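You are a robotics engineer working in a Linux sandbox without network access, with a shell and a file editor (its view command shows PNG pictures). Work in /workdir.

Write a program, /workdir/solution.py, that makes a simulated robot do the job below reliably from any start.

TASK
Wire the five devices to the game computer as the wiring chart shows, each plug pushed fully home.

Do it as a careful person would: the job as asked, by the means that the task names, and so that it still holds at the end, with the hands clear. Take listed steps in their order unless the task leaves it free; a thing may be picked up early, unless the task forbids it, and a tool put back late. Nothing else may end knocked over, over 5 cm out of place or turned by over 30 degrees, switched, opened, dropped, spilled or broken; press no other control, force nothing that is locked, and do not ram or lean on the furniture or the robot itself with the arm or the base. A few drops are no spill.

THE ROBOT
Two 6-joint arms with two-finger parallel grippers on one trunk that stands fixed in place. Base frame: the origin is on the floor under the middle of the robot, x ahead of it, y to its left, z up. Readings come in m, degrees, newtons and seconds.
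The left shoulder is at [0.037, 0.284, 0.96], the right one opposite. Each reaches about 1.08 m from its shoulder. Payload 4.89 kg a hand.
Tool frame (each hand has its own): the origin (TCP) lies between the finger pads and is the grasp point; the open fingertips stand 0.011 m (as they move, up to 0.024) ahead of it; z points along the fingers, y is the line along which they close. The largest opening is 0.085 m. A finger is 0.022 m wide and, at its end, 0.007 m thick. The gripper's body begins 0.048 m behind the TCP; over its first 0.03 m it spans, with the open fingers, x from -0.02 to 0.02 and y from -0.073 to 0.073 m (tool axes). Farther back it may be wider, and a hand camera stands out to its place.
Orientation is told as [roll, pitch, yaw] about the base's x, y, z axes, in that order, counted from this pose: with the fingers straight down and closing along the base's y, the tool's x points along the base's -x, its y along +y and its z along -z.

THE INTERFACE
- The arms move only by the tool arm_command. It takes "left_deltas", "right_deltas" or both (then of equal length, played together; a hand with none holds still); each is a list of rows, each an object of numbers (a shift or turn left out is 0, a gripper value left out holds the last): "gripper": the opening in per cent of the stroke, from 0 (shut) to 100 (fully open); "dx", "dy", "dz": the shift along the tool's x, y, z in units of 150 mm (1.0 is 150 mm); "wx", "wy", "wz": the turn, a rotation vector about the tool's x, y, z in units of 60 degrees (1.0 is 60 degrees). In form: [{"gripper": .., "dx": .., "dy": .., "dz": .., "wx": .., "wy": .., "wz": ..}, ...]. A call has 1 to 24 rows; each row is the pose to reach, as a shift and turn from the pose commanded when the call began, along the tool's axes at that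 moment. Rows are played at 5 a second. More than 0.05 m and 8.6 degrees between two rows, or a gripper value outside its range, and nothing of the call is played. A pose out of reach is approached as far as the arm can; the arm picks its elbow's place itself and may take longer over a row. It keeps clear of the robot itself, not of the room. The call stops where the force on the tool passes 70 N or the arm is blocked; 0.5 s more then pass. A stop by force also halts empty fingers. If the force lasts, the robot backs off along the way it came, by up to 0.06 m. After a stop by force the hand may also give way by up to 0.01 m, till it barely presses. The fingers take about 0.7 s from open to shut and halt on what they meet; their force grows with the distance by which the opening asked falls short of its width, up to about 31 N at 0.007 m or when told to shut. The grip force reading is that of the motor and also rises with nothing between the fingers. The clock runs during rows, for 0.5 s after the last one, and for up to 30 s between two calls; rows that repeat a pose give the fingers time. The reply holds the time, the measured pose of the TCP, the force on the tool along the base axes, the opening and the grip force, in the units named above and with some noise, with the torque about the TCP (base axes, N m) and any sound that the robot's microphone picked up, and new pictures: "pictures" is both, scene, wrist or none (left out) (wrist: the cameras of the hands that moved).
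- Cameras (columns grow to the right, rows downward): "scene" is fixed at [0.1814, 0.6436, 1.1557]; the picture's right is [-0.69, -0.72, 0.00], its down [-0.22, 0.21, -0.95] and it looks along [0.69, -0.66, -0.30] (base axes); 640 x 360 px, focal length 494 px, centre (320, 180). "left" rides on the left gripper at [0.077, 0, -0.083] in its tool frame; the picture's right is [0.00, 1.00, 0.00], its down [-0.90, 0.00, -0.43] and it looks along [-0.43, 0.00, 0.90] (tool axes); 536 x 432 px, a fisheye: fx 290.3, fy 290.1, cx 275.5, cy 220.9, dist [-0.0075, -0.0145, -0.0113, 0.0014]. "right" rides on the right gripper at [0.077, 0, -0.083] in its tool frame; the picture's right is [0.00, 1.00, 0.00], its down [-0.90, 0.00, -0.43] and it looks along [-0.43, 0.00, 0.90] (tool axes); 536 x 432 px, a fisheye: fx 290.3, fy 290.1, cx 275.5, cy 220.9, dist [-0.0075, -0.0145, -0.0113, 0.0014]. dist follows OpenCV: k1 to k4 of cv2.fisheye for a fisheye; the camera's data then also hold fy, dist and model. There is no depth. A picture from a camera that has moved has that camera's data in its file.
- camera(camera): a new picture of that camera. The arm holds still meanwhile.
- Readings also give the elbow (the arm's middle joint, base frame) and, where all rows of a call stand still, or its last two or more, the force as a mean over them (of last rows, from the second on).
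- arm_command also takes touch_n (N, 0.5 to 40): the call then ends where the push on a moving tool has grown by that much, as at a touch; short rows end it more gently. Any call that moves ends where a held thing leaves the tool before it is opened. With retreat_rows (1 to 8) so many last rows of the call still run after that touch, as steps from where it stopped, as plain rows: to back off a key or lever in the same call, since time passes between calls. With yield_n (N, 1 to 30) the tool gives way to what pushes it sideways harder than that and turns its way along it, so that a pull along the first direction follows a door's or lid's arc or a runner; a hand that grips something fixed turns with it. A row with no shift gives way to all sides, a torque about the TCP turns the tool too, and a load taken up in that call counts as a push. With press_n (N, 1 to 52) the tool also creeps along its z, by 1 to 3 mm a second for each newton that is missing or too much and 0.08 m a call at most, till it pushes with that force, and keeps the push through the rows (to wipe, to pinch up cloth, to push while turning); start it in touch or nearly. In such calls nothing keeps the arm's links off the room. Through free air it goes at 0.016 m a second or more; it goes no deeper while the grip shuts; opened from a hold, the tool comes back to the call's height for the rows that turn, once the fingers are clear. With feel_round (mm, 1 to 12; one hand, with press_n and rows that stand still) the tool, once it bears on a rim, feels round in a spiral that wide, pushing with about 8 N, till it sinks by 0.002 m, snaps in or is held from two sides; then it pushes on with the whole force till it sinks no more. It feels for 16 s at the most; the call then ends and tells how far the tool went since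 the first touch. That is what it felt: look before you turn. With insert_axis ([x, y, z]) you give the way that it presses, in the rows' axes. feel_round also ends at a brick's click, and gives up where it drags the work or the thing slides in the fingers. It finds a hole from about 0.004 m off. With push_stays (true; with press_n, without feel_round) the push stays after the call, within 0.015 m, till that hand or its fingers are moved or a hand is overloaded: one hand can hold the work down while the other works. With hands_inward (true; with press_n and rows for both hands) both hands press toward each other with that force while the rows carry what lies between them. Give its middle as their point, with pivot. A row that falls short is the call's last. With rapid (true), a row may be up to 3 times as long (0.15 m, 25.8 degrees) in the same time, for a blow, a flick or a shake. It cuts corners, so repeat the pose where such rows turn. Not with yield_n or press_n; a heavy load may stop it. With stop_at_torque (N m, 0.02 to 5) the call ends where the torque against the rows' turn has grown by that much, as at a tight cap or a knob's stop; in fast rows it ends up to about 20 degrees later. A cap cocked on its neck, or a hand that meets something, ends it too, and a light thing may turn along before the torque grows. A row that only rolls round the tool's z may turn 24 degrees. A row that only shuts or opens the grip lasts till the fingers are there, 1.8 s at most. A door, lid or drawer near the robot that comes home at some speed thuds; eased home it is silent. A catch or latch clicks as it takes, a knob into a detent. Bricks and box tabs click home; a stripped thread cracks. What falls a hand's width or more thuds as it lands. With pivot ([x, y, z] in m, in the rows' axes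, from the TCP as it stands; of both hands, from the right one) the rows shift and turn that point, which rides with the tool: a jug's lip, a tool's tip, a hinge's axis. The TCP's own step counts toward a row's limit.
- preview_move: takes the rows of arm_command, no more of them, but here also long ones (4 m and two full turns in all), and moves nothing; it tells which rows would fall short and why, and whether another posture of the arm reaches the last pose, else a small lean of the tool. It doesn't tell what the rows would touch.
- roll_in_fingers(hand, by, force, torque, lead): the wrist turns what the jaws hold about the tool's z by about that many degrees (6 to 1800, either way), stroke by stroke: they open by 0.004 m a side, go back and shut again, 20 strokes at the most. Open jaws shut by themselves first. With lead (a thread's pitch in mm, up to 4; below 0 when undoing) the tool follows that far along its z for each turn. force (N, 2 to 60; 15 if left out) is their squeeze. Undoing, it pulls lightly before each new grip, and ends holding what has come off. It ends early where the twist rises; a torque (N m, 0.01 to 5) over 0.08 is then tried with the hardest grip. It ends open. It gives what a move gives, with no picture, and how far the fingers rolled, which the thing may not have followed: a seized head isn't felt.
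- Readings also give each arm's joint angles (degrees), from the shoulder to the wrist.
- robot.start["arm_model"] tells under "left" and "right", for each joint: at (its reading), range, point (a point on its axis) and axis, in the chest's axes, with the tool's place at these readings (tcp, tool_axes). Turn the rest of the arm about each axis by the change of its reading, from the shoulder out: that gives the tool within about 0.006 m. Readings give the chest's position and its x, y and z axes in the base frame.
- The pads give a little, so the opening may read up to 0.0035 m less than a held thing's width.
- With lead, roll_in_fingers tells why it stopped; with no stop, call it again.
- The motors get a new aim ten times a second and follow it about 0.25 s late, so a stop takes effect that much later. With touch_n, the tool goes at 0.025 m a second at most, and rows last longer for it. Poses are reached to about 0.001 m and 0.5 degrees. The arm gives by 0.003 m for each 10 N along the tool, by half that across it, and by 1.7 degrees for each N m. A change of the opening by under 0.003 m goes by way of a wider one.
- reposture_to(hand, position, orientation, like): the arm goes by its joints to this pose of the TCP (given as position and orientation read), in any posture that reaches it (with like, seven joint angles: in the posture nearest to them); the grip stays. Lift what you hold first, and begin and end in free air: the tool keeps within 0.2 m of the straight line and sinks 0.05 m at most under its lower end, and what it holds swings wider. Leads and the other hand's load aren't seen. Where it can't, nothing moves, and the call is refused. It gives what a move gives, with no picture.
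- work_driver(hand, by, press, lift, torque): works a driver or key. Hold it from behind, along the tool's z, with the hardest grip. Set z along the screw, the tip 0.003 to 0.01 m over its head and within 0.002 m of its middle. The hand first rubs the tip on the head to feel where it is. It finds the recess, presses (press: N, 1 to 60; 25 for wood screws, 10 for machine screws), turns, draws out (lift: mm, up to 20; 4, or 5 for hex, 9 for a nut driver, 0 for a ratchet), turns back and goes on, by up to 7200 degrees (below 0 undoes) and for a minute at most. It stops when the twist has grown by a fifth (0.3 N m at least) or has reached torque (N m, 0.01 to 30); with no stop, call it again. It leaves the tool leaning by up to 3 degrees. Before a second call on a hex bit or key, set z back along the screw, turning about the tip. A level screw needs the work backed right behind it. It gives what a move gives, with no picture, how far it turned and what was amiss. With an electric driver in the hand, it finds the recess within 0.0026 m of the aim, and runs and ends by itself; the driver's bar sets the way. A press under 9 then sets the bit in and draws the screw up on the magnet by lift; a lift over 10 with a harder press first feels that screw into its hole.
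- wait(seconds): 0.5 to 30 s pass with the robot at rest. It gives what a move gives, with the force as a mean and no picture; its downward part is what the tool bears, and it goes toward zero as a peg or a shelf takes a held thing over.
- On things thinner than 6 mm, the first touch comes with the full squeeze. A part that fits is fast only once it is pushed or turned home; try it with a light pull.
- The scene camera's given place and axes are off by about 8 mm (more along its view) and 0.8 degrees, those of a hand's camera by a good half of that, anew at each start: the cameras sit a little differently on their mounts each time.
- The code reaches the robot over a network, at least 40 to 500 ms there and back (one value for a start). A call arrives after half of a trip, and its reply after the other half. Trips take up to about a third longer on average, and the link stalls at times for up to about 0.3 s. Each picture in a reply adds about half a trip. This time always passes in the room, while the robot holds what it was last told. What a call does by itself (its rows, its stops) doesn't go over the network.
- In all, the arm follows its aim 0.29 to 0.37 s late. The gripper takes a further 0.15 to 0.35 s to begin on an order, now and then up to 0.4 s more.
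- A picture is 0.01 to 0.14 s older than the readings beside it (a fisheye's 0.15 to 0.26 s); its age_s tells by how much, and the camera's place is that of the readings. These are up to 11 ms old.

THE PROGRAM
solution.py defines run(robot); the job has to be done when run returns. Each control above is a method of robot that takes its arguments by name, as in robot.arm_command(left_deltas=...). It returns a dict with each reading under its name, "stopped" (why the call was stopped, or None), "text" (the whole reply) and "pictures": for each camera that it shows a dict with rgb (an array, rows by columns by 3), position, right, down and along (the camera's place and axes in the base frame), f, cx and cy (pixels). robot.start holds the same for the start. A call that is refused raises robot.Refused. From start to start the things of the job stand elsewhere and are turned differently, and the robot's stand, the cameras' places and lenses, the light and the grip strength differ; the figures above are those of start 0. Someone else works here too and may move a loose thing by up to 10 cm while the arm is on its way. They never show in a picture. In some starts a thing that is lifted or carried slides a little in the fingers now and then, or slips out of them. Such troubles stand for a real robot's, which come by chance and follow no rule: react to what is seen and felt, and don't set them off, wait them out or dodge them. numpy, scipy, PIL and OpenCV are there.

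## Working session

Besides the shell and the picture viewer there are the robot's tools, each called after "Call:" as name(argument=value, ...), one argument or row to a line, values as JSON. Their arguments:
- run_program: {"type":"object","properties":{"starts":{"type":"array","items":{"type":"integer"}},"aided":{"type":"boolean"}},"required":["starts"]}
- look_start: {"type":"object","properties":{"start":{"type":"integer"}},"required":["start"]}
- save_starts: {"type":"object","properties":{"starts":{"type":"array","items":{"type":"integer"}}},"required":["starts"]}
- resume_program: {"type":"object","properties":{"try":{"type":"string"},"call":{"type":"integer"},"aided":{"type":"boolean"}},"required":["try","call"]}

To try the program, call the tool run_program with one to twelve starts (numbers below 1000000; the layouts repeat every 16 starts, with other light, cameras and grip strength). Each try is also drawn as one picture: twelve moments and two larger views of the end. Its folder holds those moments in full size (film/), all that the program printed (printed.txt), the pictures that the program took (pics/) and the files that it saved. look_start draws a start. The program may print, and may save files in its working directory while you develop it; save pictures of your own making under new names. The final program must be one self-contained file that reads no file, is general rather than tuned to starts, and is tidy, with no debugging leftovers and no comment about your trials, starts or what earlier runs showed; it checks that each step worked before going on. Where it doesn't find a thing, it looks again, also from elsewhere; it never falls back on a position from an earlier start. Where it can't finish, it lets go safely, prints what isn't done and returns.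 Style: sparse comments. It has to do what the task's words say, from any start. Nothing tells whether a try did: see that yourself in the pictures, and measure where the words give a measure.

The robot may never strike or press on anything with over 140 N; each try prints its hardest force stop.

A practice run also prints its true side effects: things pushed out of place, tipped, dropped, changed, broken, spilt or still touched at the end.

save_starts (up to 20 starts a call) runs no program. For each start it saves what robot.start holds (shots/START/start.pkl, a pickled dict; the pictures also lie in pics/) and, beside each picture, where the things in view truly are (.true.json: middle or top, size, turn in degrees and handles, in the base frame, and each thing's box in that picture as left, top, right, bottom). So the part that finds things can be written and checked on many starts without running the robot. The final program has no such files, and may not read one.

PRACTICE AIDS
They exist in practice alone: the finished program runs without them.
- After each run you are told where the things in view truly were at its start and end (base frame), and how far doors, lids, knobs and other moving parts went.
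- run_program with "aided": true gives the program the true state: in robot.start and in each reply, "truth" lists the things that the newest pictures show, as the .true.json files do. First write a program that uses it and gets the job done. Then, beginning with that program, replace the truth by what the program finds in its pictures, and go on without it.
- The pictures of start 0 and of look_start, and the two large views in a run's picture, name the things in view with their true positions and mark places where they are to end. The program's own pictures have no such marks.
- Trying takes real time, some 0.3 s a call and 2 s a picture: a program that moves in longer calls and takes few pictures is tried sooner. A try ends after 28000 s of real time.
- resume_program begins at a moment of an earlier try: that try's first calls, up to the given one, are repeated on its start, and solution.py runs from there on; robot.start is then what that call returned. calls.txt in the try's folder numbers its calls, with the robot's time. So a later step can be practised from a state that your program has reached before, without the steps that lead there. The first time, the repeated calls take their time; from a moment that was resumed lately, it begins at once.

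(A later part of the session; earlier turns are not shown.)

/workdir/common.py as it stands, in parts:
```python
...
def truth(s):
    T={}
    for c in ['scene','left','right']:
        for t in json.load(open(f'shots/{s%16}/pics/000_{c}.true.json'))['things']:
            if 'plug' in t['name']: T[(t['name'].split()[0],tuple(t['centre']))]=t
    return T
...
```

```bash
cd /workdir && cat src/e_plan.py src/dbg.py src/x1.py common.py
```

```text
SOCKET_HEIGHT = 36.5 * MM
FINGER_END = 24 * MM
FINGER_HALF = 11 * MM
CORD_LENGTH = 0.35
CORD_RADIUS = 2 * MM
SAFE_HEIGHT = 0.19
# Width and height in mm of the case round each socket.
CASES = {("green", "device"): (70, 116), ("red", "device"): (50, 118), ("yellow", "device"): (100, 102),
         ("purple", "device"): (116, 136), ("blue", "device"): (118, 106), ("yellow", "computer"): (250, 76)}


def gripper_points(opening):
    """Points on the hand's outside, in tool axes."""
    half = opening / MM / 2
    knuckle = 64 + half / 4.5
    profile = np.array([(11, half + 7, 0), (11, half + 13, 6), (11, half + 13, 38), (14, half + 31, 47),
                        (17, knuckle, 90), (17, knuckle, 102), (20, 43, 108)])
    side = np.vstack([np.linspace(a, b, 4) for a, b in zip(profile, profile[1:])] + [[(11, half, 0), (20, 20, 72)]])
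    points = [side * (sx, sy, 1) for sx in (-1, 1) for sy in (-1, 1)]
    points += [ring(h, 39, 12)[:, [1, 2, 0]] for h in (125, 150, 185)]
    points += [list(itertools.product((-56, -38, 62, 82, 100), (-18, 0, 18), (108, 125, 145)))]
    return np.vstack(points) * (MM, MM, -MM) + (0, 0, FINGER_END)


def arm_strain(hand, pose):
    """How far the arm is stretched or its wrist wound at this pose; over 1 is out of reach."""
    side = 1 if hand == "left" else -1
    wrist = pose.place - 0.242 * pose.axes[:, 2] - (0.06, 0.42 * side, 0.96)
    span = np.hypot(*wrist[:2])
    if span < 0.3:
        return 2.0
    across = heading(np.arctan2(wrist[1], wrist[0]) + side * np.arcsin(0.134 / span) + np.pi / 2)
    back = unit(np.cross(across, pose.axes[:, 2]))
    stretch = np.linalg.norm(wrist + side * 0.134 * across + 0.1 * back)
    wound = abs(pose.angles()[2] - np.arctan2(-back[1], -back[0]))
    return max(stretch / 0.805, wound / np.radians(165))


class Bench:
    """The table and the row of cases, as the sockets place them."""

    def __init__(self, sockets):
        self.sockets = sockets.places
        self.yaw = sockets.yaw
        self.inward = heading(self.yaw)
        self.axes = np.array([-self.inward, heading(self.yaw + np.pi / 2), UP]).T
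        self.table = np.mean([p[2] for p in self.sockets.values()]) - SOCKET_HEIGHT
        self.origin = np.r_[self.sockets["yellow", "computer"][:2], self.table]
        self.seated = set()

    def local(self, points):
        """Distance before the sockets' face, to the left along it, and above the table."""
        return (points - self.origin) @ self.axes

    def spot(self, before, left, above):
        return self.origin + self.axes @ (before, left, above)

    def boxes(self):
        boxes = []
        for name, (width, height) in CASES.items():
            left = self.local(self.sockets[name])[1]
            boxes.append(((-0.12, left - width * MM / 2, -0.1), (0.0, left + width * MM / 2, height * MM)))
        for name in self.seated:
            left, half = self.local(self.sockets[name])[1], KINDS[name[0]].width * MM / 2
            boxes.append(((0.0, left - half, -0.1), (0.042, left + half, SOCKET_HEIGHT + 7 * MM)))
        return np.array(boxes)

    def clearance(self, points):
        """The least distance of these points from the cases, the seated plugs and the chart behind."""
        local, boxes = self.local(points)[..., None, :], self.boxes()
        out = np.maximum(boxes[:, 0] - local, local - boxes[:, 1])
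        distance = np.linalg.norm(np.maximum(out, 0.0), axis=-1) + np.minimum(out.max(axis=-1), 0.0)
        return np.minimum(distance.min(axis=-1), local[..., 0, 0] + 0.14).min(axis=-1)

    def home(self, name):
        """The plug as it sits when fully in this socket."""
        middle = self.sockets[name] - self.inward * KINDS[name[0]].body / 2 * MM
        return Plug(name[0], middle, turn(UP * self.yaw))

    def before_socket(self, held, name, gap):
        """The tool pose that sets the held plug in line with the socket, its tip this far off."""
        axes = turn(UP * self.yaw) @ held.axes.T
        return Pose(self.sockets[name] - self.inward * gap - axes @ held.tip, axes)

    def can_insert(self, hand, held, name):
        if held.axes[0, 0] > -0.5 or abs(held.axes[1, 1]) < 0.9:
            return False
        pose = self.before_socket(held, name, -held.kind.tip * MM)
        clear = self.clearance(pose.to_base(gripper_points(held.kind.width * MM + 8 * MM)))
        return arm_strain(hand, pose) < 1.0 and clear > 3 * MM

    def open_sockets(self, colour):
        return [name for name in self.sockets if name[0] == colour and name not in self.seated]

    def loose_plugs(self, view, colour):
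        plugs = []
        homes = [view.onto_plane(view.project(self.home(name).middle), self.spot(0, 0, 6 * MM), UP)
                 for name in self.seated if name[0] == colour]
        for blob in plug_blobs(view, colour, self.table):
            in_view = np.linalg.norm(blob - view.frame()[0]) < 0.5
            if in_view and self.clearance(blob[None]) > 0 and all(np.linalg.norm(blob - h) > 0.018 for h in homes):
                plugs.append(read_plug(view, colour, blob, self.table))
        return [plug for plug in plugs if plug.score > 0.45]


def clutter(view, points, ignore=None):
    """The share of these points at which the picture shows something other than bare table."""
    labels = view.labels_at(points)
    weight = np.select([labels == BARE, labels == OTHER, labels < 0], [0.0, 0.3, 0.2], 1.0)
    if ignore is not None:
        at = np.clip(np.round(view.project(points)).astype(int), 0, view.size - 1)
        weight[ignore[at[..., 1], at[..., 0]] > 0] = 0.0
    return weight.mean(axis=-1)


def own_pixels(view, plug):
    """The pixels that the plug itself fills, less those of other leads that lie across it."""
    own = np.zeros(view.labels.shape, np.uint8)
    for part in (plug.body_points(), plug.tip_points(), plug.boot_points()):
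        cv2.fillConvexPoly(own, np.round(plug.hull(view, part)).astype(np.int32), 1)
    own = cv2.dilate(own, np.ones((5, 5), np.uint8))
    foreign = ((view.labels < BARE) & (view.labels != COLOURS.index(plug.colour))).astype(np.uint8)
    return own > cv2.morphologyEx(foreign, cv2.MORPH_OPEN, np.ones((2, 2), np.uint8))


@dataclass
class Grasp:
    hand: str
    pose: Pose
    opening: float
    cost: float
    fit_to_insert: bool = False


def fingertip_pose(corner, yaw, lean):
    """The pose that puts the fingertips' lowest edge at corner."""
    axes = leaning(yaw, lean)
    return Pose(corner - axes @ (FINGER_HALF if lean >= 0 else -FINGER_HALF, 0.0, FINGER_END), axes)


def finger_room(pose, opening, table):
    """Points of the space that the fingertips come down into and close over."""
    across = np.linspace(-1, 1, 15) * (opening / 2 + 8 * MM)
    grid = np.array(list(itertools.product(np.linspace(-12, 12, 9) * MM, across, [FINGER_END])))
    points = pose.to_base(grid)
    return np.vstack([np.c_[points[:, :2], np.full(len(points), table + h * MM)] for h in (3, 10)])


def rate_grasp(bench, view, pose, opening, ignore, hands):
    """(cost, hand) of coming down at this pose, or None where the hand has no room."""
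    strain, hand = min((max(arm_strain(h, pose), arm_strain(h, pose.shifted(UP * 0.12))), h) for h in hands)
    if strain > 1.0:
        return None
    clear = bench.clearance(pose.to_base(gripper_points(opening)))
    if clear < 4 * MM:
        return None
    cost = 60 * clutter(view, finger_room(pose, opening, bench.table), ignore)
    return cost + max(0.0, 1 - clear / (10 * MM)) + 10 * max(0.0, strain - 0.95), hand


def plug_grasp(bench, view, plug, name, hands=HANDS):
    """The best way to take a plug by its sides: if it can be, one that serves to plug it in at name."""
    best, ignore = None, own_pixels(view, plug)
    width = np.ptp(plug.body_points() @ plug.axes.T @ heading(plug.yaw + np.pi / 2))
    floor = max(bench.table, plug.middle[2] - rest_height(plug) - 1 * MM) + 1 * MM
    options = itertools.product((0, 180), (0, -12, 12, -24, 24), (10, 17, 25, 32, 3, -12), (13, 7), (0, -4, 5))

    def awkwardness(option):
        flip, skew, lean, gap, slide = option
        return 1.5 * bool(flip) + abs(skew) / 20 + abs(lean - 10) / 20 + (13 - gap) / 12 + abs(slide) / 10

    for option in sorted(options, key=awkwardness):
        if best is not None and awkwardness(option) >= best.cost:
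            break
        flip, skew, lean, gap, slide = option
        yaw = wrap(plug.yaw + np.radians(flip + skew))
        corner = plug.middle + heading(plug.yaw) * slide * MM - heading(yaw) * (13 if lean >= 0 else -9) * MM
        pose = fingertip_pose(np.r_[corner[:2], floor], yaw, np.radians(lean))
        opening = width + (gap + 26 * abs(np.sin(np.radians(skew)))) * MM
        held = squared(plug.seen_from(pose))
        able = [hand for hand in hands if name is not None and bench.can_insert(hand, held, name)]
        rated = rate_grasp(bench, view, pose, opening, ignore, able) if able else None
        fit = rated is not None
        rated = rated or rate_grasp(bench, view, pose, opening, ignore, hands)
        if rated is not None:
            cost = rated[0] + awkwardness(option) + (0.0 if fit or name is None else 3.0)
            if best is None or cost < best.cost:
                best = Grasp(rated[1], pose, opening, cost, fit)
    return best


def squared(held):
    """The plug, in tool axes, as the closing pads will centre and square it."""
    forward = unit(held.axes[:, 0] * (1, 0, 1))
    across = np.array([0.0, -np.sign(forward[0]), 0.0])
    axes = np.array([forward, across, np.cross(forward, across)]).T
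    if not held.kind.round and abs(held.axes[1, 2]) > abs(held.axes[1, 1]):
        axes = axes @ turn([np.pi / 2, 0.0, 0.0])
    return replace(held, middle=held.middle * (1, 0, 1), axes=axes)


def cord_points(bench, view, colour):
    """Points of this colour's cord, taken as lying on the table."""
    pixels = np.argwhere(view.mask(colour))[:, ::-1]
    pixels = pixels[view.rays(pixels)[:, 2] < -0.5]
    points = view.onto_plane(pixels, bench.spot(0, 0, CORD_RADIUS), UP)
    return points[bench.clearance(points[:, None]) > 8 * MM]


def cord_grasp(bench, view, plug, avoid):
    """The best place to take a plug's cord near it; avoid lists places that were tried."""
    cord = cord_points(bench, view, plug.colour)
    tail = plug.middle - plug.axes[:, 0] * 0.024
    cord = cord[np.linalg.norm(cord - plug.middle, axis=1) > 0.022]
    if not len(cord):
        return None
    ignore = cv2.dilate(view.mask(plug.colour), np.ones((3, 3), np.uint8))
    best = None
    for point in cord[np.unique(np.round(cord / 0.008), axis=0, return_index=True)[1]]:
        near = cord[np.linalg.norm(cord - point, axis=1) < 0.010]
        way = np.linalg.norm(point - tail)
        if not 0.012 < way < 0.16 or len(near) < 8:
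            continue
        spread, directions = np.linalg.eigh(np.cov(near[:, :2].T))
        if spread[0] > (1.8 * MM) ** 2 or spread[1] < (3.5 * MM) ** 2:
            continue
        point = near.mean(axis=0) - UP * (CORD_RADIUS - 0.3 * MM)
        base = 12 * way + sum(2.0 for tried in avoid if np.linalg.norm(tried - point) < 0.02)
        for flip, skew, lean in itertools.product((0, 180), (0, -20, 20), (3, 15, 28)):
            cost = base + abs(skew) / 25 + lean / 30
            if best is not None and cost >= best.cost:
                continue
            yaw = wrap(np.arctan2(*directions[::-1, 1]) + np.radians(flip + skew))
            pose = fingertip_pose(point - heading(yaw) * (10 if lean < 10 else 3) * MM, yaw, np.radians(lean))
            rated = rate_grasp(bench, view, pose, 0.02, ignore, HANDS)
            if rated is not None and (best is None or cost + rated[0] + abs(yaw) / 6 < best.cost):
                best = Grasp(rated[1], pose, 0.02, cost + rated[0] + abs(yaw) / 6)
    return best


def spot_cost(bench, views, colour, middles):
    """How ill each of these places suits a plug that is to be picked up from there."""
    disc = np.vstack([ring(0.0, r * MM, 16)[:, [1, 2, 0]] for r in (4, 12, 20, 28, 36)])
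    points = np.c_[middles[:, :2], np.full(len(middles), bench.table + 3 * MM)][:, None] + disc
    mess = np.min([clutter(v, points, cv2.dilate(v.mask(colour), np.ones((3, 3), np.uint8)))
                   + np.linalg.norm(middles - v.frame()[0], axis=1) / 20 for v in views], axis=0)
    bare = np.max([(v.labels_at(points) == BARE).mean(axis=-1) for v in views], axis=0)
    before = bench.local(middles)[:, 0]
    return 30 * mess + 10 * (bare < 0.6) + 150 * np.maximum(0.075 - before, 0) + 40 * np.maximum(before - 0.19, 0)


def tether(bench, colour):
    """Where the cord leaves this lead's seated plug, or None."""
    names = [name for name in bench.seated if name[0] == colour]
    return bench.sockets[names[0]] - bench.inward * 0.05 if names else None


def towed(start, trailer, length, goals):
    """Where a thing on a cord of this length ends when its other end goes from start to each goal."""
    trailers = np.tile(trailer, (len(goals), 1))
    for share in np.linspace(0, 1, 30):
        leads = start + (goals - start) * share
        trailers = leads + unit(trailers - leads) * np.minimum(np.linalg.norm(trailers - leads, axis=1), length)[:, None]
    return trailers


def set_down_pose(bench, views, grasp, colour, stuck=None, holds_plug=True):
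    """Where to put down what the grasp takes, so that it and the stuck plug in tow lie free."""
    start = grasp.pose.to_base(np.array([0.0, 0.0, FINGER_END]))
    shifts = np.array(list(itertools.product(np.arange(-0.3, 0.101, 0.02), np.arange(-0.2, 0.201, 0.02), [0.0])))
    goals = start + shifts
    cost = 8 * np.linalg.norm(shifts, axis=1) + spot_cost(bench, views, colour, goals) * (1.0 if holds_plug else 0.3)
    cord = CORD_LENGTH
    if stuck is not None:
        length = 1.08 * np.linalg.norm(stuck.middle - start)
        ends = towed(start, stuck.middle, length, goals)
        cost += spot_cost(bench, views, colour, ends) + 20 * (np.linalg.norm(ends - stuck.middle, axis=1) < 0.035)
        cord -= length
    fixed = tether(bench, colour)
    if fixed is not None:
        cost += 100 * (np.linalg.norm(goals - fixed, axis=1) > max(0.9 * cord, np.linalg.norm(start - fixed)))
    for k in np.argsort(cost):
        pose = Pose(grasp.pose.place + shifts[k], grasp.pose.axes)
        if stuck is not None and not holds_plug:
            options = [pose]
        else:
            pull = start - goals[k] if stuck is None and fixed is None else (fixed if stuck is None else ends[k]) - goals[k]
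            options = [pose]
        for pose in options:
            if arm_strain(grasp.hand, pose) < 1.0 and bench.clearance(pose.to_base(gripper_points(0.04))) > 0.01:
                return pose
    return None


import sys, time, pickle
_LOG = open('out.txt', 'w', buffering=1)
def log(*a): print(*a, file=_LOG)
def mm(x): return np.round(np.asarray(x) * 1000, 1).tolist()
def dg(x): return np.round(np.degrees(x), 1).tolist()
_N = [0]
def draw(v, pl, name, scale=4, r=60):
    c = np.clip(v.project(pl.middle), 0, 535); x0, y0 = int(c[0]) - r, int(c[1]) - r
    im = cv2.getRectSubPix(np.clip(v.rgb, 0, 255).astype(np.uint8)[:, :, ::-1].copy(), (2 * r + 1, 2 * r + 1), (x0 + r, min(y0 + r, 431)))
    im = cv2.resize(im, None, fx=scale, fy=scale, interpolation=cv2.INTER_CUBIC)
    f = lambda u: np.round((np.asarray(u).reshape(-1, 2) - (x0, y0) + .5) * scale - .5).astype(np.int32)
    rim, n = silhouette(v, pl)
    for u in f(outline_pixels(v, pl, rim, n)): cv2.circle(im, tuple(u.tolist()), 1, (255, 255, 255), -1)
    for u in f(edge_marks(v, pl, 2)[2]): cv2.circle(im, tuple(u.tolist()), 1, (0, 0, 0), -1)
    for P in (pl.boot_points(), pl.tip_points()): cv2.polylines(im, [f(pl.hull(v, P))], True, (255, 255, 0), 1)
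    cv2.putText(im, '%.2f' % pl.score, (3, 30), 0, .5, (255, 255, 255), 1)
    _N[0] += 1
    cv2.imwrite('d%03d_%s.png' % (_N[0], name), im)


def run(robot):
    rig=Rig(robot); rad=np.radians
    S=Sockets(rig.mounts); V=[]
    for yl,yr in ((.33,-.02),(.03,-.32)):
        V+=rig.follow({h:rig.route(h,[Pose(np.array([.70,y,.96]),leaning(0,rad(20)))]) for h,y in zip(HANDS,(yl,yr))},look=True).values()
    assert S.identify(V,.777)
    T={'left':S.places['yellow','device'],'right':S.places['blue','computer']}
    for yaw,lean,roll in ((45,15,0),(0,45,0),(-45,15,0),(0,0,0)):
        W=rig.follow({h:rig.route(h,[Pose.looking_at(T[h]+(-.03,0.03 if h=='left' else -.03,0),.27,leaning(rad(yaw),rad(lean)))]) for h in HANDS},look=True).values()
        for v in W: log(len(S.note(v,10*MM)))
        V+=W; S.adjust(); log([mm(m) for m in rig.mounts.values()],mm(S.places['yellow','computer']))
    for v in V: log(v.hand,' '.join('%.1f,%.1f'%tuple(v.project(S.places[n])-u) for w,n,u in S.sightings if w is v))
    table=np.mean([x[2] for x in S.places.values()])-.0375
    # gripper portraits
    rig.go('right',Pose.looking_at(np.array([.6,.12,.95]),.28,leaning(rad(90),rad(64.4))).shifted(np.array([0,-.1,0])))
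    rig.go('left',Pose(np.array([.6,.12,.88]),leaning(0,0)),opening=.02)
    rig.go('right',Pose.looking_at(np.array([.6,.12,.95]),.28,leaning(rad(90),rad(64.4))),look=True); log(rig.state['left_position'])
    rig.go('left',Pose(np.array([.6,.12,.88]),leaning(rad(-90),0)),opening=.02); rig.look('right'); log(rig.state['left_position'])
    rig.grip('left',.045); rig.look('right')
    rig.go('right',Pose(np.array([.55,-.4,1.0]),leaning(0,0)))
    c='red'; h='left'
    found=[read_plug(v,c,b,table) for v in V[:4] for b in plug_blobs(v,c,table) if b[0]<.82]
    found=[p for p in found if p.score>.7]
    for end,sgn in (('device',1),('computer',-1)):
        p=max(found,key=lambda p:sgn*p.middle[1]); log('plug',mm(p.middle),dg(p.yaw))
        def grasp(p):
            R=leaning(p.yaw,rad(15)); corner=p.middle-heading(p.yaw)*.013; corner[2]=table+.001
            return Pose(corner-R@np.array([.011,0,.024]),R)
        if end=='computer':
            v=rig.go(h,Pose(np.array([.76,.05,.93]),leaning(0,rad(5))),look=True,opening=.085)
            p=max([read_plug(v,c,b,table) for b in plug_blobs(v,c,table) if b[0]<.86 and b[1]<.15],key=lambda p:p.score); draw(v,p,'again')
        g=grasp(p)
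        v=rig.go(h,g.shifted(UP*.12),g.shifted(UP*.04),opening=.04,look=True)
        p=fit_plug([v],p,lying_prior(table,p),(12,7,5,3,2)); draw(v,p,'hover'); log('hover',mm(p.middle),dg(p.yaw),p.score)
        g=grasp(p)
        v=rig.go(h,g,step=.015,look=True); log(rig.state[h+'_force'],mm(rig.pose(h).place-g.place))
        p=fit_plug([v],p,lying_prior(table,p)); draw(v,p,'down'); log('down',mm(p.middle),dg(p.yaw),p.score)
        rig.grip(h,0); log(rig.state[h+'_force'],rig.width(h),rig.state[h+'_grip_force'])
        t=rig.pose(h); held=Plug(c,t.axes.T@(p.middle-t.place),t.axes.T@p.axes)
        def measure(v,held,name):
            t=rig.pose(h); p0=Plug(c,t.to_base(held.middle),t.axes@held.axes)
            def prior(p): return np.r_[(p.middle-p0.middle)/.004,rotvec(p.axes@p0.axes.T)@p0.axes/rad([2,8,2])]
            p=fit_plug([v],p0,prior,(10,7,5,3,2,2)); draw(v,p,name)
            held=Plug(c,t.axes.T@(p.middle-t.place),t.axes.T@p.axes)
            log(name,'held',mm(held.middle),dg(rotvec((leaning(0,rad(15))@held.axes))),'tip',mm(p.tip-S.places[c,end]),round(p.score,2),rig.state[h+'_force'])
            return held
        log('table held',mm(held.middle))
        held=measure(rig.look(h),held,'shut')
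        def at(held,gap):
            R=turn(UP*S.yaw)@held.axes.T
            return Pose(S.places[c,end]-heading(S.yaw)*gap-R@held.tip,R)
        a=at(held,.03)
        v=rig.go(h,g.shifted(UP*.07),a.shifted(UP*.04),a,look=True,step=.025); held=measure(v,held,'stand')
        v=rig.go(h,at(held,.004),look=True,step=.01); measure(v,held,'near')
        ax=(rig.aim[h].axes.T@heading(S.yaw)).tolist()
        v=rig.play({h:[rig.aim[h]]*5},look=True,press_n=20,feel_round=3,insert_axis=ax)[h]
        log(rig.state['text']); t=rig.pose(h); log('tip',mm(t.to_base(held.tip)-S.places[c,end])); measure(v,held,'in')
        rig.grip(h,KINDS[c].width*MM+.012); log(rig.state['text'][:300])
        v=rig.go(h,rig.aim[h].shifted(-rig.aim[h].axes[:,2]*.04),look=True)
        rig.go(h,rig.aim[h].shifted(np.array([-.03,0,.08])))
    rig.go(h,Pose(np.array([.74,.13,.92]),leaning(0,rad(10))),look=True,opening=.085)
import pickle,cv2,numpy as np,json,glob
def truth(s):
    T={}
    for c in ['scene','left','right']:
        for t in json.load(open(f'shots/{s%16}/pics/000_{c}.true.json'))['things']:
            if 'plug' in t['name']: T[(t['name'].split()[0],tuple(t['centre']))]=t
    return T
def pics(run,first=False):
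    out=[]
    for f in sorted(glob.glob(f'runs/{run}/pics/*.png')):
        if 'scene' in f or (not first and '/000_' in f): continue
        p={k:(np.array(v) if isinstance(v,list) else v) for k,v in json.load(open(f[:-3]+'json')).items()}
        p['rgb']=cv2.imread(f)[:,:,::-1].copy(); p['name']=f.split('/')[-1][:-4]
        out.append((p['name'].split('_')[1],p))
    return out
```

View /workdir/start0/pics/000_scene.png

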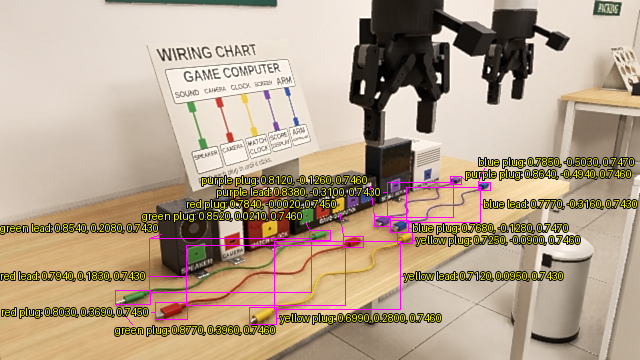

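```bash
cd /workdir && ls runs/006_start0 runs/006_start0/pics runs/004_start1 runs/004_start1/pics && cat runs/006_start0/out.txt && cat t7.py && cat mont.py && cat runs/006_start0/calls.txt | head -60
```

```text
runs/004_start1:
calls.txt
film
film.png
log.pkl
pics
printed.txt
solution.py

runs/004_start1/pics:
000_left.json
000_left.png
000_right.json
000_right.png
000_scene.json
000_scene.png
001_left.json
001_left.png
001_right.json
001_right.png
002_left.json
002_left.png
002_right.json
002_right.png
004_left.json
004_left.png
004_right.json
004_right.png

runs/006_start0:
calls.txt
d001_hover.png
d002_down.png
d003_shut.png
d004_stand.png
d005_near.png
d006_in.png
d007_again.png
d008_hover.png
d009_down.png
d010_shut.png
d011_stand.png
d012_near.png
d013_in.png
film
film.png
out.txt
pics
printed.txt
solution.py

runs/006_start0/pics:
000_left.json
000_left.png
000_right.json
000_right.png
000_scene.json
000_scene.png
001_left.json
001_left.png
001_right.json
001_right.png
002_left.json
002_left.png
002_right.json
002_right.png
004_left.json
004_left.png
004_right.json
004_right.png
005_left.json
005_left.png
005_right.json
005_right.png
007_left.json
007_left.png
007_right.json
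007_right.png
008_left.json
008_left.png
008_right.json
008_right.png
013_right.json
013_right.png
016_right.json
016_right.png
018_right.json
018_right.png
023_left.json
023_left.png
024_left.json
024_left.png
027_left.json
027_left.png
028_left.json
028_left.png
030_left.json
030_left.png
031_left.json
031_left.png
034_left.json
034_left.png
036_left.json
036_left.png
038_left.json
038_left.png
039_left.json
039_left.png
042_left.json
042_left.png
043_left.json
043_left.png
045_left.json
045_left.png
046_left.json
046_left.png
049_left.json
049_left.png
052_left.json
052_left.png
5
4
[[0.4, 3.8, -0.1, -0.7, -2.8, 7.9], [-4.6, -2.0, 0.7, -2.7, -8.8, -2.6]] [889.1, -69.8, 779.0]
6
7
[[0.3, 2.6, 1.8, 0.4, -2.7, 7.8], [-5.4, -4.2, 2.7, -4.0, -7.6, -3.1]] [889.4, -70.0, 776.4]
3
6
[[-0.7, 2.0, 2.0, -1.9, -1.2, 7.5], [-5.7, -4.0, 3.2, -4.3, -7.2, -3.0]] [889.7, -70.1, 776.4]
3
5
[[-0.6, 1.9, 1.9, -2.2, -1.5, 7.3], [-5.8, -3.8, 3.0, -4.1, -7.0, -3.1]] [889.6, -70.1, 776.6]
left -0.1,-0.0 0.3,-0.0 -0.2,-0.1 0.2,-0.1 -0.1,-0.1 0.2,-0.2
right 0.1,-0.1 0.0,0.1 0.1,-0.0 -0.1,-0.1 0.1,-0.0 0.0,-0.0 -0.0,-0.0 -0.1,0.0 0.0,0.0 -0.1,-0.1
left 0.2,-0.0 -0.2,0.1 0.2,-0.1 -0.0,0.2 0.1,0.0 -0.0,0.0 0.0,-0.0 -0.0,0.0 -0.0,-0.0
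right -0.1,-0.1 0.1,0.1 0.0,0.0 -0.3,0.1 0.1,0.0 0.4,0.1 0.1,-0.0 0.3,0.1
left -0.2,0.0 -0.1,-0.2 -0.3,0.1 -0.1,-0.3 -0.1,0.1
right 0.3,0.2 -0.0,-0.1 0.1,0.1 -0.1,-0.0
left 0.2,0.4 -0.1,0.3 0.2,0.5 0.1,0.2 0.2,0.4 0.3,0.1
right 0.0,-0.1 -0.1,-0.3 0.0,-0.2 -0.0,-0.4 -0.2,-0.3 -0.1,-0.3 -0.0,-0.1
left 0.0,-0.1 -0.1,-0.1 -0.1,0.0
right -0.2,0.0 -0.0,-0.0 -0.1,-0.0 -0.1,0.0 -0.1,0.2 -0.1,0.1
left -0.1,-0.3 -0.0,-0.3 -0.2,-0.5
right -0.1,0.2 -0.0,0.3 -0.1,0.3 0.2,0.2 -0.0,0.2
[0.6006, 0.1214, 0.8783]
[0.6001, 0.1204, 0.8799]
plug [804.9, 372.0, 744.5] 86.8
hover [803.1, 370.0, 744.6] 87.1 1.0
[-0.5, 0.3, 0.0] [-0.8, -0.3, -0.6]
down [803.2, 370.6, 744.5] 87.5 0.989247311827957
[0.3, -0.1, 2.3] 0.0172 31.2
table held [-3.6, -0.9, 23.4]
shut held [-1.3, 0.4, 19.9] [-0.4, 2.4, 0.9] tip [-87.8, 188.0, -30.1] 0.92 [0.3, -0.1, 2.3]
stand held [-2.3, 0.3, 20.8] [-1.2, 1.4, -0.3] tip [-29.2, -0.6, 1.1] 0.81 [-0.4, -0.4, -0.5]
near held [-2.8, 0.1, 21.1] [-1.4, 0.4, -0.8] tip [-4.2, -0.2, 0.9] 0.8 [-0.1, -0.3, -0.3]
time: 63.2
left_position: [0.8688, 0.2013, 0.7976]
left_orientation: [1.6, -12.5, 0.0]
left_force: [-3.0, -0.5, 2.2]
left_mean force: [-7.47, 0.32, 1.17]
left_torque: [0.01, -0.06, -0.06]
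left_grip_width: 0.0168
left_grip_force: 30.4
left_joint angles: [6.8, 53.7, 0.0, 66.8, 132.8, 93.0, 6.7]
left_elbow: [0.4026, 0.3722, 1.2125]
right_position: [0.5497, -0.4014, 1.0002]
right_orientation: [0.2, 0.0, 0.0]
right_force: [-0.6, 0.1, 0.5]
right_mean force: [-0.11, 0.16, -0.05]
right_torque: [-0.01, -0.01, 0.0]
right_grip_width: 0.085
right_grip_force: 0.0
right_joint angles: [-13.8, 0.9, 0.0, 110.4, 111.2, 89.8, -13.8]
right_elbow: [0.0692, -0.4142, 1.3813]
left joints allow a turn about the tool's z of: [180.0, -160.0]
the left tool went since the first touch: [0.0077, -0.0001, 0.0017]
chest position: [-0.0001, -0.0002, 0.9601]
chest axes: [[1.0, -0.0001, 0.0001], [0.0001, 1.0, 0.0], [-0.0001, 0.0, 1.0]]
heard: snap
stopped in row 5 (left hand): it sank and bears again, or is held from two sides; the commanded pose is now the measured one
tip [8.2, 0.0, -0.0]
in held [-6.8, 0.5, 15.4] [-1.3, -3.8, 0.1] tip [11.5, 0.2, 8.3] 0.69 [-3.0, -0.5, 2.2]
time: 64.8
left_position: [0.8688, 0.2014, 0.7976]
left_orientation: [1.6, -12.6, 0.0]
left_force: [-0.9, 0.6, 0.2]
left_mean force: [-0.17, -0.04, 0.23]
left_torque: [-0.03, -0.03, 0.0]
left_grip_width: 0.0287
left_grip_force: 0.1
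left_joint angles: [6.8, 53.7, 0.0, 66.9, 132.9, 93.1, 6.7]
left_elb
plug [785.4, -4.1, 744.5] -92.0
hover [792.6, -45.3, 744.7] -49.7 0.9642857142857143
[-0.1, 0.8, 0.7] [1.4, -1.0, -0.3]
down [792.8, -45.4, 745.0] -50.8 0.8041237113402062
[0.3, 0.2, 0.3] 0.0171 31.3
table held [-1.4, -0.2, 22.2]
shut held [-0.1, 0.3, 20.3] [0.1, 1.3, -0.3] tip [-82.7, -37.1, -30.7] 0.79 [0.3, 0.2, 0.3]
stand held [-0.3, 0.3, 20.8] [-0.3, 0.7, -0.5] tip [-29.4, -0.1, 0.6] 0.76 [0.2, -0.4, 0.3]
near held [-0.5, 0.6, 20.8] [-0.5, 0.8, -0.9] tip [-2.8, -0.0, 0.1] 0.79 [-0.5, 1.2, 0.1]
time: 93.2
left_position: [0.8717, -0.0238, 0.7981]
left_orientation: [-0.9, -11.7, 0.5]
left_force: [-2.3, -0.5, 0.5]
left_mean force: [-7.39, -0.63, 0.47]
left_torque: [0.02, 0.02, -0.03]
left_grip_width: 0.0171
left_grip_force: 30.9
left_joint angles: [21.3, 68.1, 0.0, 37.1, 116.4, 93.5, 21.4]
left_elbow: [0.4263, 0.2724, 1.117]
right_position: [0.5498, -0.4014, 1.0001]
right_orientation: [0.2, 0.0, 0.0]
right_force: [-0.5, -0.4, 0.0]
right_mean force: [-0.05, 0.09, 0.02]
right_torque: [-0.02, 0.0, 0.01]
right_grip_width: 0.085
right_grip_force: 0.1
right_joint angles: [-13.8, 0.9, 0.0, 110.4, 111.2, 89.8, -13.8]
right_elbow: [0.0692, -0.4142, 1.3813]
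left joints allow a turn about the tool's z of: [190.0, -150.0]
the left tool went since the first touch: [0.0077, 0.0008, 0.0015]
chest position: [-0.0, -0.0002, 0.9601]
chest axes: [[1.0, 0.0, 0.0], [0.0, 1.0, 0.0], [0.0, 0.0, 1.0]]
heard: snap
stopped in row 5 (left hand): it sank and bears again, or is held from two sides; the commanded pose is now the measured one
tip [9.5, 0.2, -0.5]
in held [4.0, 0.3, 10.1] [-0.5, -22.3, -0.8] tip [1.9, 0.4, 18.2] 0.56 [-2.3, -0.5, 0.5]
time: 95.3
left_position: [0.8719, -0.0237, 0.7969]
left_orientation: [-0.9, -11.7, 0.6]
left_force: [-0.9, 0.5, 0.2]
left_mean force: [-0.23, -0.01, 0.21]
left_torque: [0.0, 0.02, -0.01]
left_grip_width: 0.0293
left_grip_force: 0.1
left_joint angles: [21.3, 68.1, 0.0, 37.2, 116.5, 93.5, 21.4]
left_
from t5 import *
for run,s in [('003_start0',0)]+[(f'004_start{s}',s) for s in [1,4,6,9,13]]:
    V,S=calib(run,False); table=np.mean([x[2] for x in S.places.values()])-0.037
    face=np.mean([x[0] for x in S.places.values()]); T=truth(s); E=[];t0=time.time()
    for iv,v in enumerate(V):
        for c in COLOURS:
            for b in plug_blobs(v,c,table):
                if b[0]>face and abs(b[1]-S.places['yellow','computer'][1])<.42 or b[0]>face+.1 or np.linalg.norm(b-v.frame()[0])>.42: continue
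                p=read_plug(v,c,b,table)
                k=min([k for k in T if k[0]==c],key=lambda k:np.linalg.norm(k[1]-b)); yaw=np.radians(T[k]['yaw']+90)
                e=(p.middle-k[1]-heading(yaw)*(10-KINDS[c].tip)/2*MM)*1000; dy=np.degrees(wrap(p.yaw-yaw))
                if np.linalg.norm(e)>5 or abs(dy)>6 or abs(p.axes[2,2])<.9 or p.score<.75:
                    if p.score>.5: print('  ',iv,c,'%.2f'%p.score,e.round(0),'%.0f'%dy,'%.2f'%p.axes[2,2],v.project(b).round(),'d%.2f'%np.linalg.norm(b-v.frame()[0]))
                else: E.append([*e,dy,p.score])
    print(run,len(E),np.mean(E,0).round(2),np.std(E,0).round(2),'%.1f s'%(time.time()-t0))
import sys,cv2,numpy as np
def mont(fs,out,cols=3,scale=1,crop=None):
    ims=[]
    for f in fs:
        im=cv2.imread(f) if isinstance(f,str) else f
        if crop: im=im[crop[1]:crop[3],crop[0]:crop[2]]
        im=cv2.resize(im,None,fx=scale,fy=scale,interpolation=cv2.INTER_CUBIC if scale>1 else cv2.INTER_AREA)
        if isinstance(f,str): cv2.putText(im,f.split('/')[-1][:-4],(5,15),0,.5,(0,0,255),1)
        ims.append(im)
    h=max(i.shape[0] for i in ims);w=max(i.shape[1] for i in ims)
    ims=[cv2.copyMakeBorder(i,0,h-i.shape[0],0,w-i.shape[1],0) for i in ims]
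    while len(ims)%cols: ims.append(0*ims[0])
    cv2.imwrite(out,np.vstack([np.hstack(ims[i:i+cols]) for i in range(0,len(ims),cols)]))
if __name__=='__main__':
    mont(sys.argv[4:],sys.argv[1],int(sys.argv[2]),float(sys.argv[3]))
1 2.6 s arm_command
2 5.9 s arm_command
3 9.3 s arm_command
4 12.8 s arm_command
5 16.2 s arm_command
6 19.5 s arm_command
7 24.0 s arm_command
8 25.9 s arm_command
9 27.9 s arm_command
10 31.4 s arm_command
11 31.6 s camera
12 33.0 s arm_command
13 33.2 s camera
14 37.3 s arm_command
15 42.4 s arm_command
16 46.4 s arm_command
17 48.6 s arm_command
18 50.4 s arm_command
19 50.6 s camera
20 55.8 s arm_command
21 58.0 s arm_command
22 63.2 s arm_command
23 64.8 s arm_command
24 66.6 s arm_command
25 68.2 s arm_command
26 70.5 s arm_command
27 74.2 s arm_command
28 76.5 s arm_command
29 78.3 s arm_command
30 78.5 s camera
31 82.7 s arm_command
32 85.0 s arm_command
33 93.2 s arm_command
34 95.3 s arm_command
35 97.1 s arm_command
36 98.6 s arm_command
37 101.0 s arm_command
```

```bash
cd /workdir && python3 mont.py v/a.png 3 0.9 runs/006_start0/pics/001_left.png runs/006_start0/pics/002_right.png runs/006_start0/pics/023_left.png runs/006_start0/pics/030_left.png runs/006_start0/pics/038_left.png runs/006_start0/pics/052_left.png; cat t5.py; python3 - <<'E'
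from common import *
for s in range(16):
    T=truth(s)
    print(s, ' | '.join('%s %.0f,%.0f,%.0f'%(k[0][0],k[1][0]*1000,k[1][1]*1000,T[k]['yaw']+90) for k in sorted(T)))
E
```

```text
from t4 import *
exec(open('src/c_plugs.py').read())
import dataclasses
from mont import mont
def draw(v,pl,scale=5,r=55):
    c=v.project(pl.middle); x0,y0=int(c[0])-r,int(c[1])-r
    im=cv2.getRectSubPix(np.clip(v.rgb,0,255).astype(np.uint8)[:,:,::-1].copy(),(2*r+1,2*r+1),(x0+r,y0+r))
    im=cv2.resize(im,None,fx=scale,fy=scale,interpolation=cv2.INTER_CUBIC)
    f=lambda u:np.round((np.asarray(u).reshape(-1,2)-(x0,y0)+.5)*scale-.5).astype(np.int32)
    rim,n=silhouette(v,pl); 
    for u in f(outline_pixels(v,pl,rim,n)): cv2.circle(im,tuple(u.tolist()),1,(255,255,255),-1)
    for u in f(edge_marks(v,pl,2)[2]): cv2.circle(im,tuple(u.tolist()),1,(0,0,0),-1)
    for P in (pl.boot_points(),pl.tip_points()): cv2.polylines(im,[f(pl.hull(v,P))],True,(255,255,0),1)
    cv2.putText(im,'%.2f'%pl.score,(3,14),0,.5,(255,255,255),1)
    return im
if __name__=='__main__':
  R={c:[] for c in COLOURS}; ims={}
  for run,s in [('003_start0',0)]+[(f'004_start{s}',s) for s in [1,4,6,9,13]]:
    V,S=calib(run,False); table=np.mean([x[2] for x in S.places.values()])-0.0365
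    for (c,x),t in truth(s).items():
        yaw=np.radians(t['yaw']+90)
        for v in V:
            p0=lying_plug(c,np.array(x)+heading(yaw)*(10-KINDS[c].tip)/2*MM,yaw,0,table)
            u=v.project(p0.middle); d=np.linalg.norm(p0.middle-v.frame()[0])
            if d>0.2 or not v.shows(u,50) or u[1]>280: continue
            p=fit_plug([v],p0,lying_prior(table,p0,3),(12,7,5,3,2,2))
            rim,n,e,_=edge_marks(v,p,2)
            g=np.sum((e-outline_pixels(v,p,rim,n))*n,1)*d/290*1000
            ax=unit(v.project(p.tip)-u); k=abs(n@ax)
            if p.score>.5: R[c].append((2*np.median(g[k>.8]),2*np.median(g[k<.3]),p.score))
            if run=='003_start0' and (c not in ims or d<ims[c][0]) and abs(unit(p0.middle-v.frame()[0])@heading(yaw))<.35: ims[c]=(d,draw(v,p,4,62))
  for c in R: print(c,len(R[c]),'dL,dW,score',np.nanmedian(R[c],0).round(2),np.nanstd(R[c],0).round(2))
  mont([a[1] for a in ims.values()],'v/a.png',3)
0 b 768,-128,93 | b 785,-503,-87 | g 852,21,266 | g 877,396,86 | p 812,-126,98 | p 864,-494,-82 | r 784,-2,267 | r 803,369,87 | y 699,280,94 | y 725,-90,-86
1 b 709,-321,259 | b 780,48,79 | g 788,521,101 | g 860,152,-79 | p 823,21,91 | p 827,-350,-89 | r 696,389,91 | r 700,18,-89 | y 729,551,92 | y 740,180,-88
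2 b 710,-479,261 | b 766,-108,81 | g 787,334,92 | g 802,-41,-88 | p 760,-205,94 | p 785,-575,-86 | r 633,209,79 | r 635,-151,-89 | y 663,-53,265 | y 690,315,87
3 b 750,-140,92 | b 792,-513,-84 | g 862,15,268 | g 875,390,88 | p 731,-486,264 | p 815,-130,85 | r 785,-5,269 | r 792,366,89 | y 711,383,95 | y 743,13,-85
4 b 713,-422,256 | b 784,-56,79 | g 779,394,91 | g 782,18,-89 | p 676,-158,109 | p 802,-506,-70 | r 747,366,90 | r 748,-5,-90 | y 661,357,93 | y 682,-14,-87
5 b 651,90,92 | b 665,-285,-88 | g 750,546,99 | g 810,175,-81 | p 776,10,99 | p 831,-356,-81 | r 669,394,94 | r 691,23,-87 | y 688,458,97 | y 723,88,-85
6 b 744,-166,99 | b 805,-536,-81 | g 645,-178,266 | g 669,197,86 | p 790,-213,100 | p 855,-578,-80 | r 752,-89,269 | r 756,282,89 | y 694,-187,267 | y 711,184,87
7 b 768,-129,96 | b 813,-501,-83 | g 847,4,261 | g 908,375,81 | p 715,-449,253 | p 821,-94,74 | r 690,-108,269 | r 696,263,89 | y 758,-10,267 | y 781,361,87
8 b 639,-64,104 | b 731,-428,-76 | g 797,440,93 | g 815,65,-87 | p 807,-106,97 | p 853,-474,-83 | r 740,45,270 | r 740,416,90 | y 675,-49,268 | y 688,322,88
9 b 777,-191,102 | b 853,-558,-78 | g 829,340,91 | g 832,-36,-89 | p 837,-171,106 | p 937,-528,-74 | r 686,290,94 | r 713,-80,-86 | y 768,288,93 | y 789,-83,-87
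10 b 732,-63,96 | b 773,-436,-84 | g 851,70,264 | g 892,444,84 | p 825,-410,269 | p 835,-39,89 | r 802,41,269 | r 807,412,89 | y 764,446,91 | y 771,75,-89
11 b 742,-4,99 | b 803,-374,-81 | g 799,168,267 | g 816,544,87 | p 639,96,96 | p 680,-272,-84 | r 736,527,93 | r 756,156,-87 | y 713,432,95 | y 748,63,-85
12 b 704,-159,91 | b 710,-534,-89 | g 817,18,267 | g 836,393,87 | p 762,-145,93 | p 782,-515,-87 | r 747,371,91 | r 752,0,-89 | y 654,-70,262 | y 705,297,82
13 b 677,-152,96 | b 713,-525,-84 | g 648,-52,254 | g 798,289,59 | p 768,-139,90 | p 770,-510,-90 | r 627,-187,267 | r 644,183,87 | y 702,327,106 | y 711,-39,259
14 b 748,7,94 | b 774,-367,-86 | g 787,185,269 | g 793,561,89 | p 657,142,91 | p 664,-229,-89 | r 745,178,253 | r 851,534,73 | y 672,412,94 | y 697,42,-86
15 b 835,-517,266 | b 858,-145,85 | g 861,56,265 | g 894,430,85 | p 826,-75,91 | p 829,-444,267 | r 701,-17,250 | r 804,340,76 | y 688,346,98 | y 765,-9,-78
```

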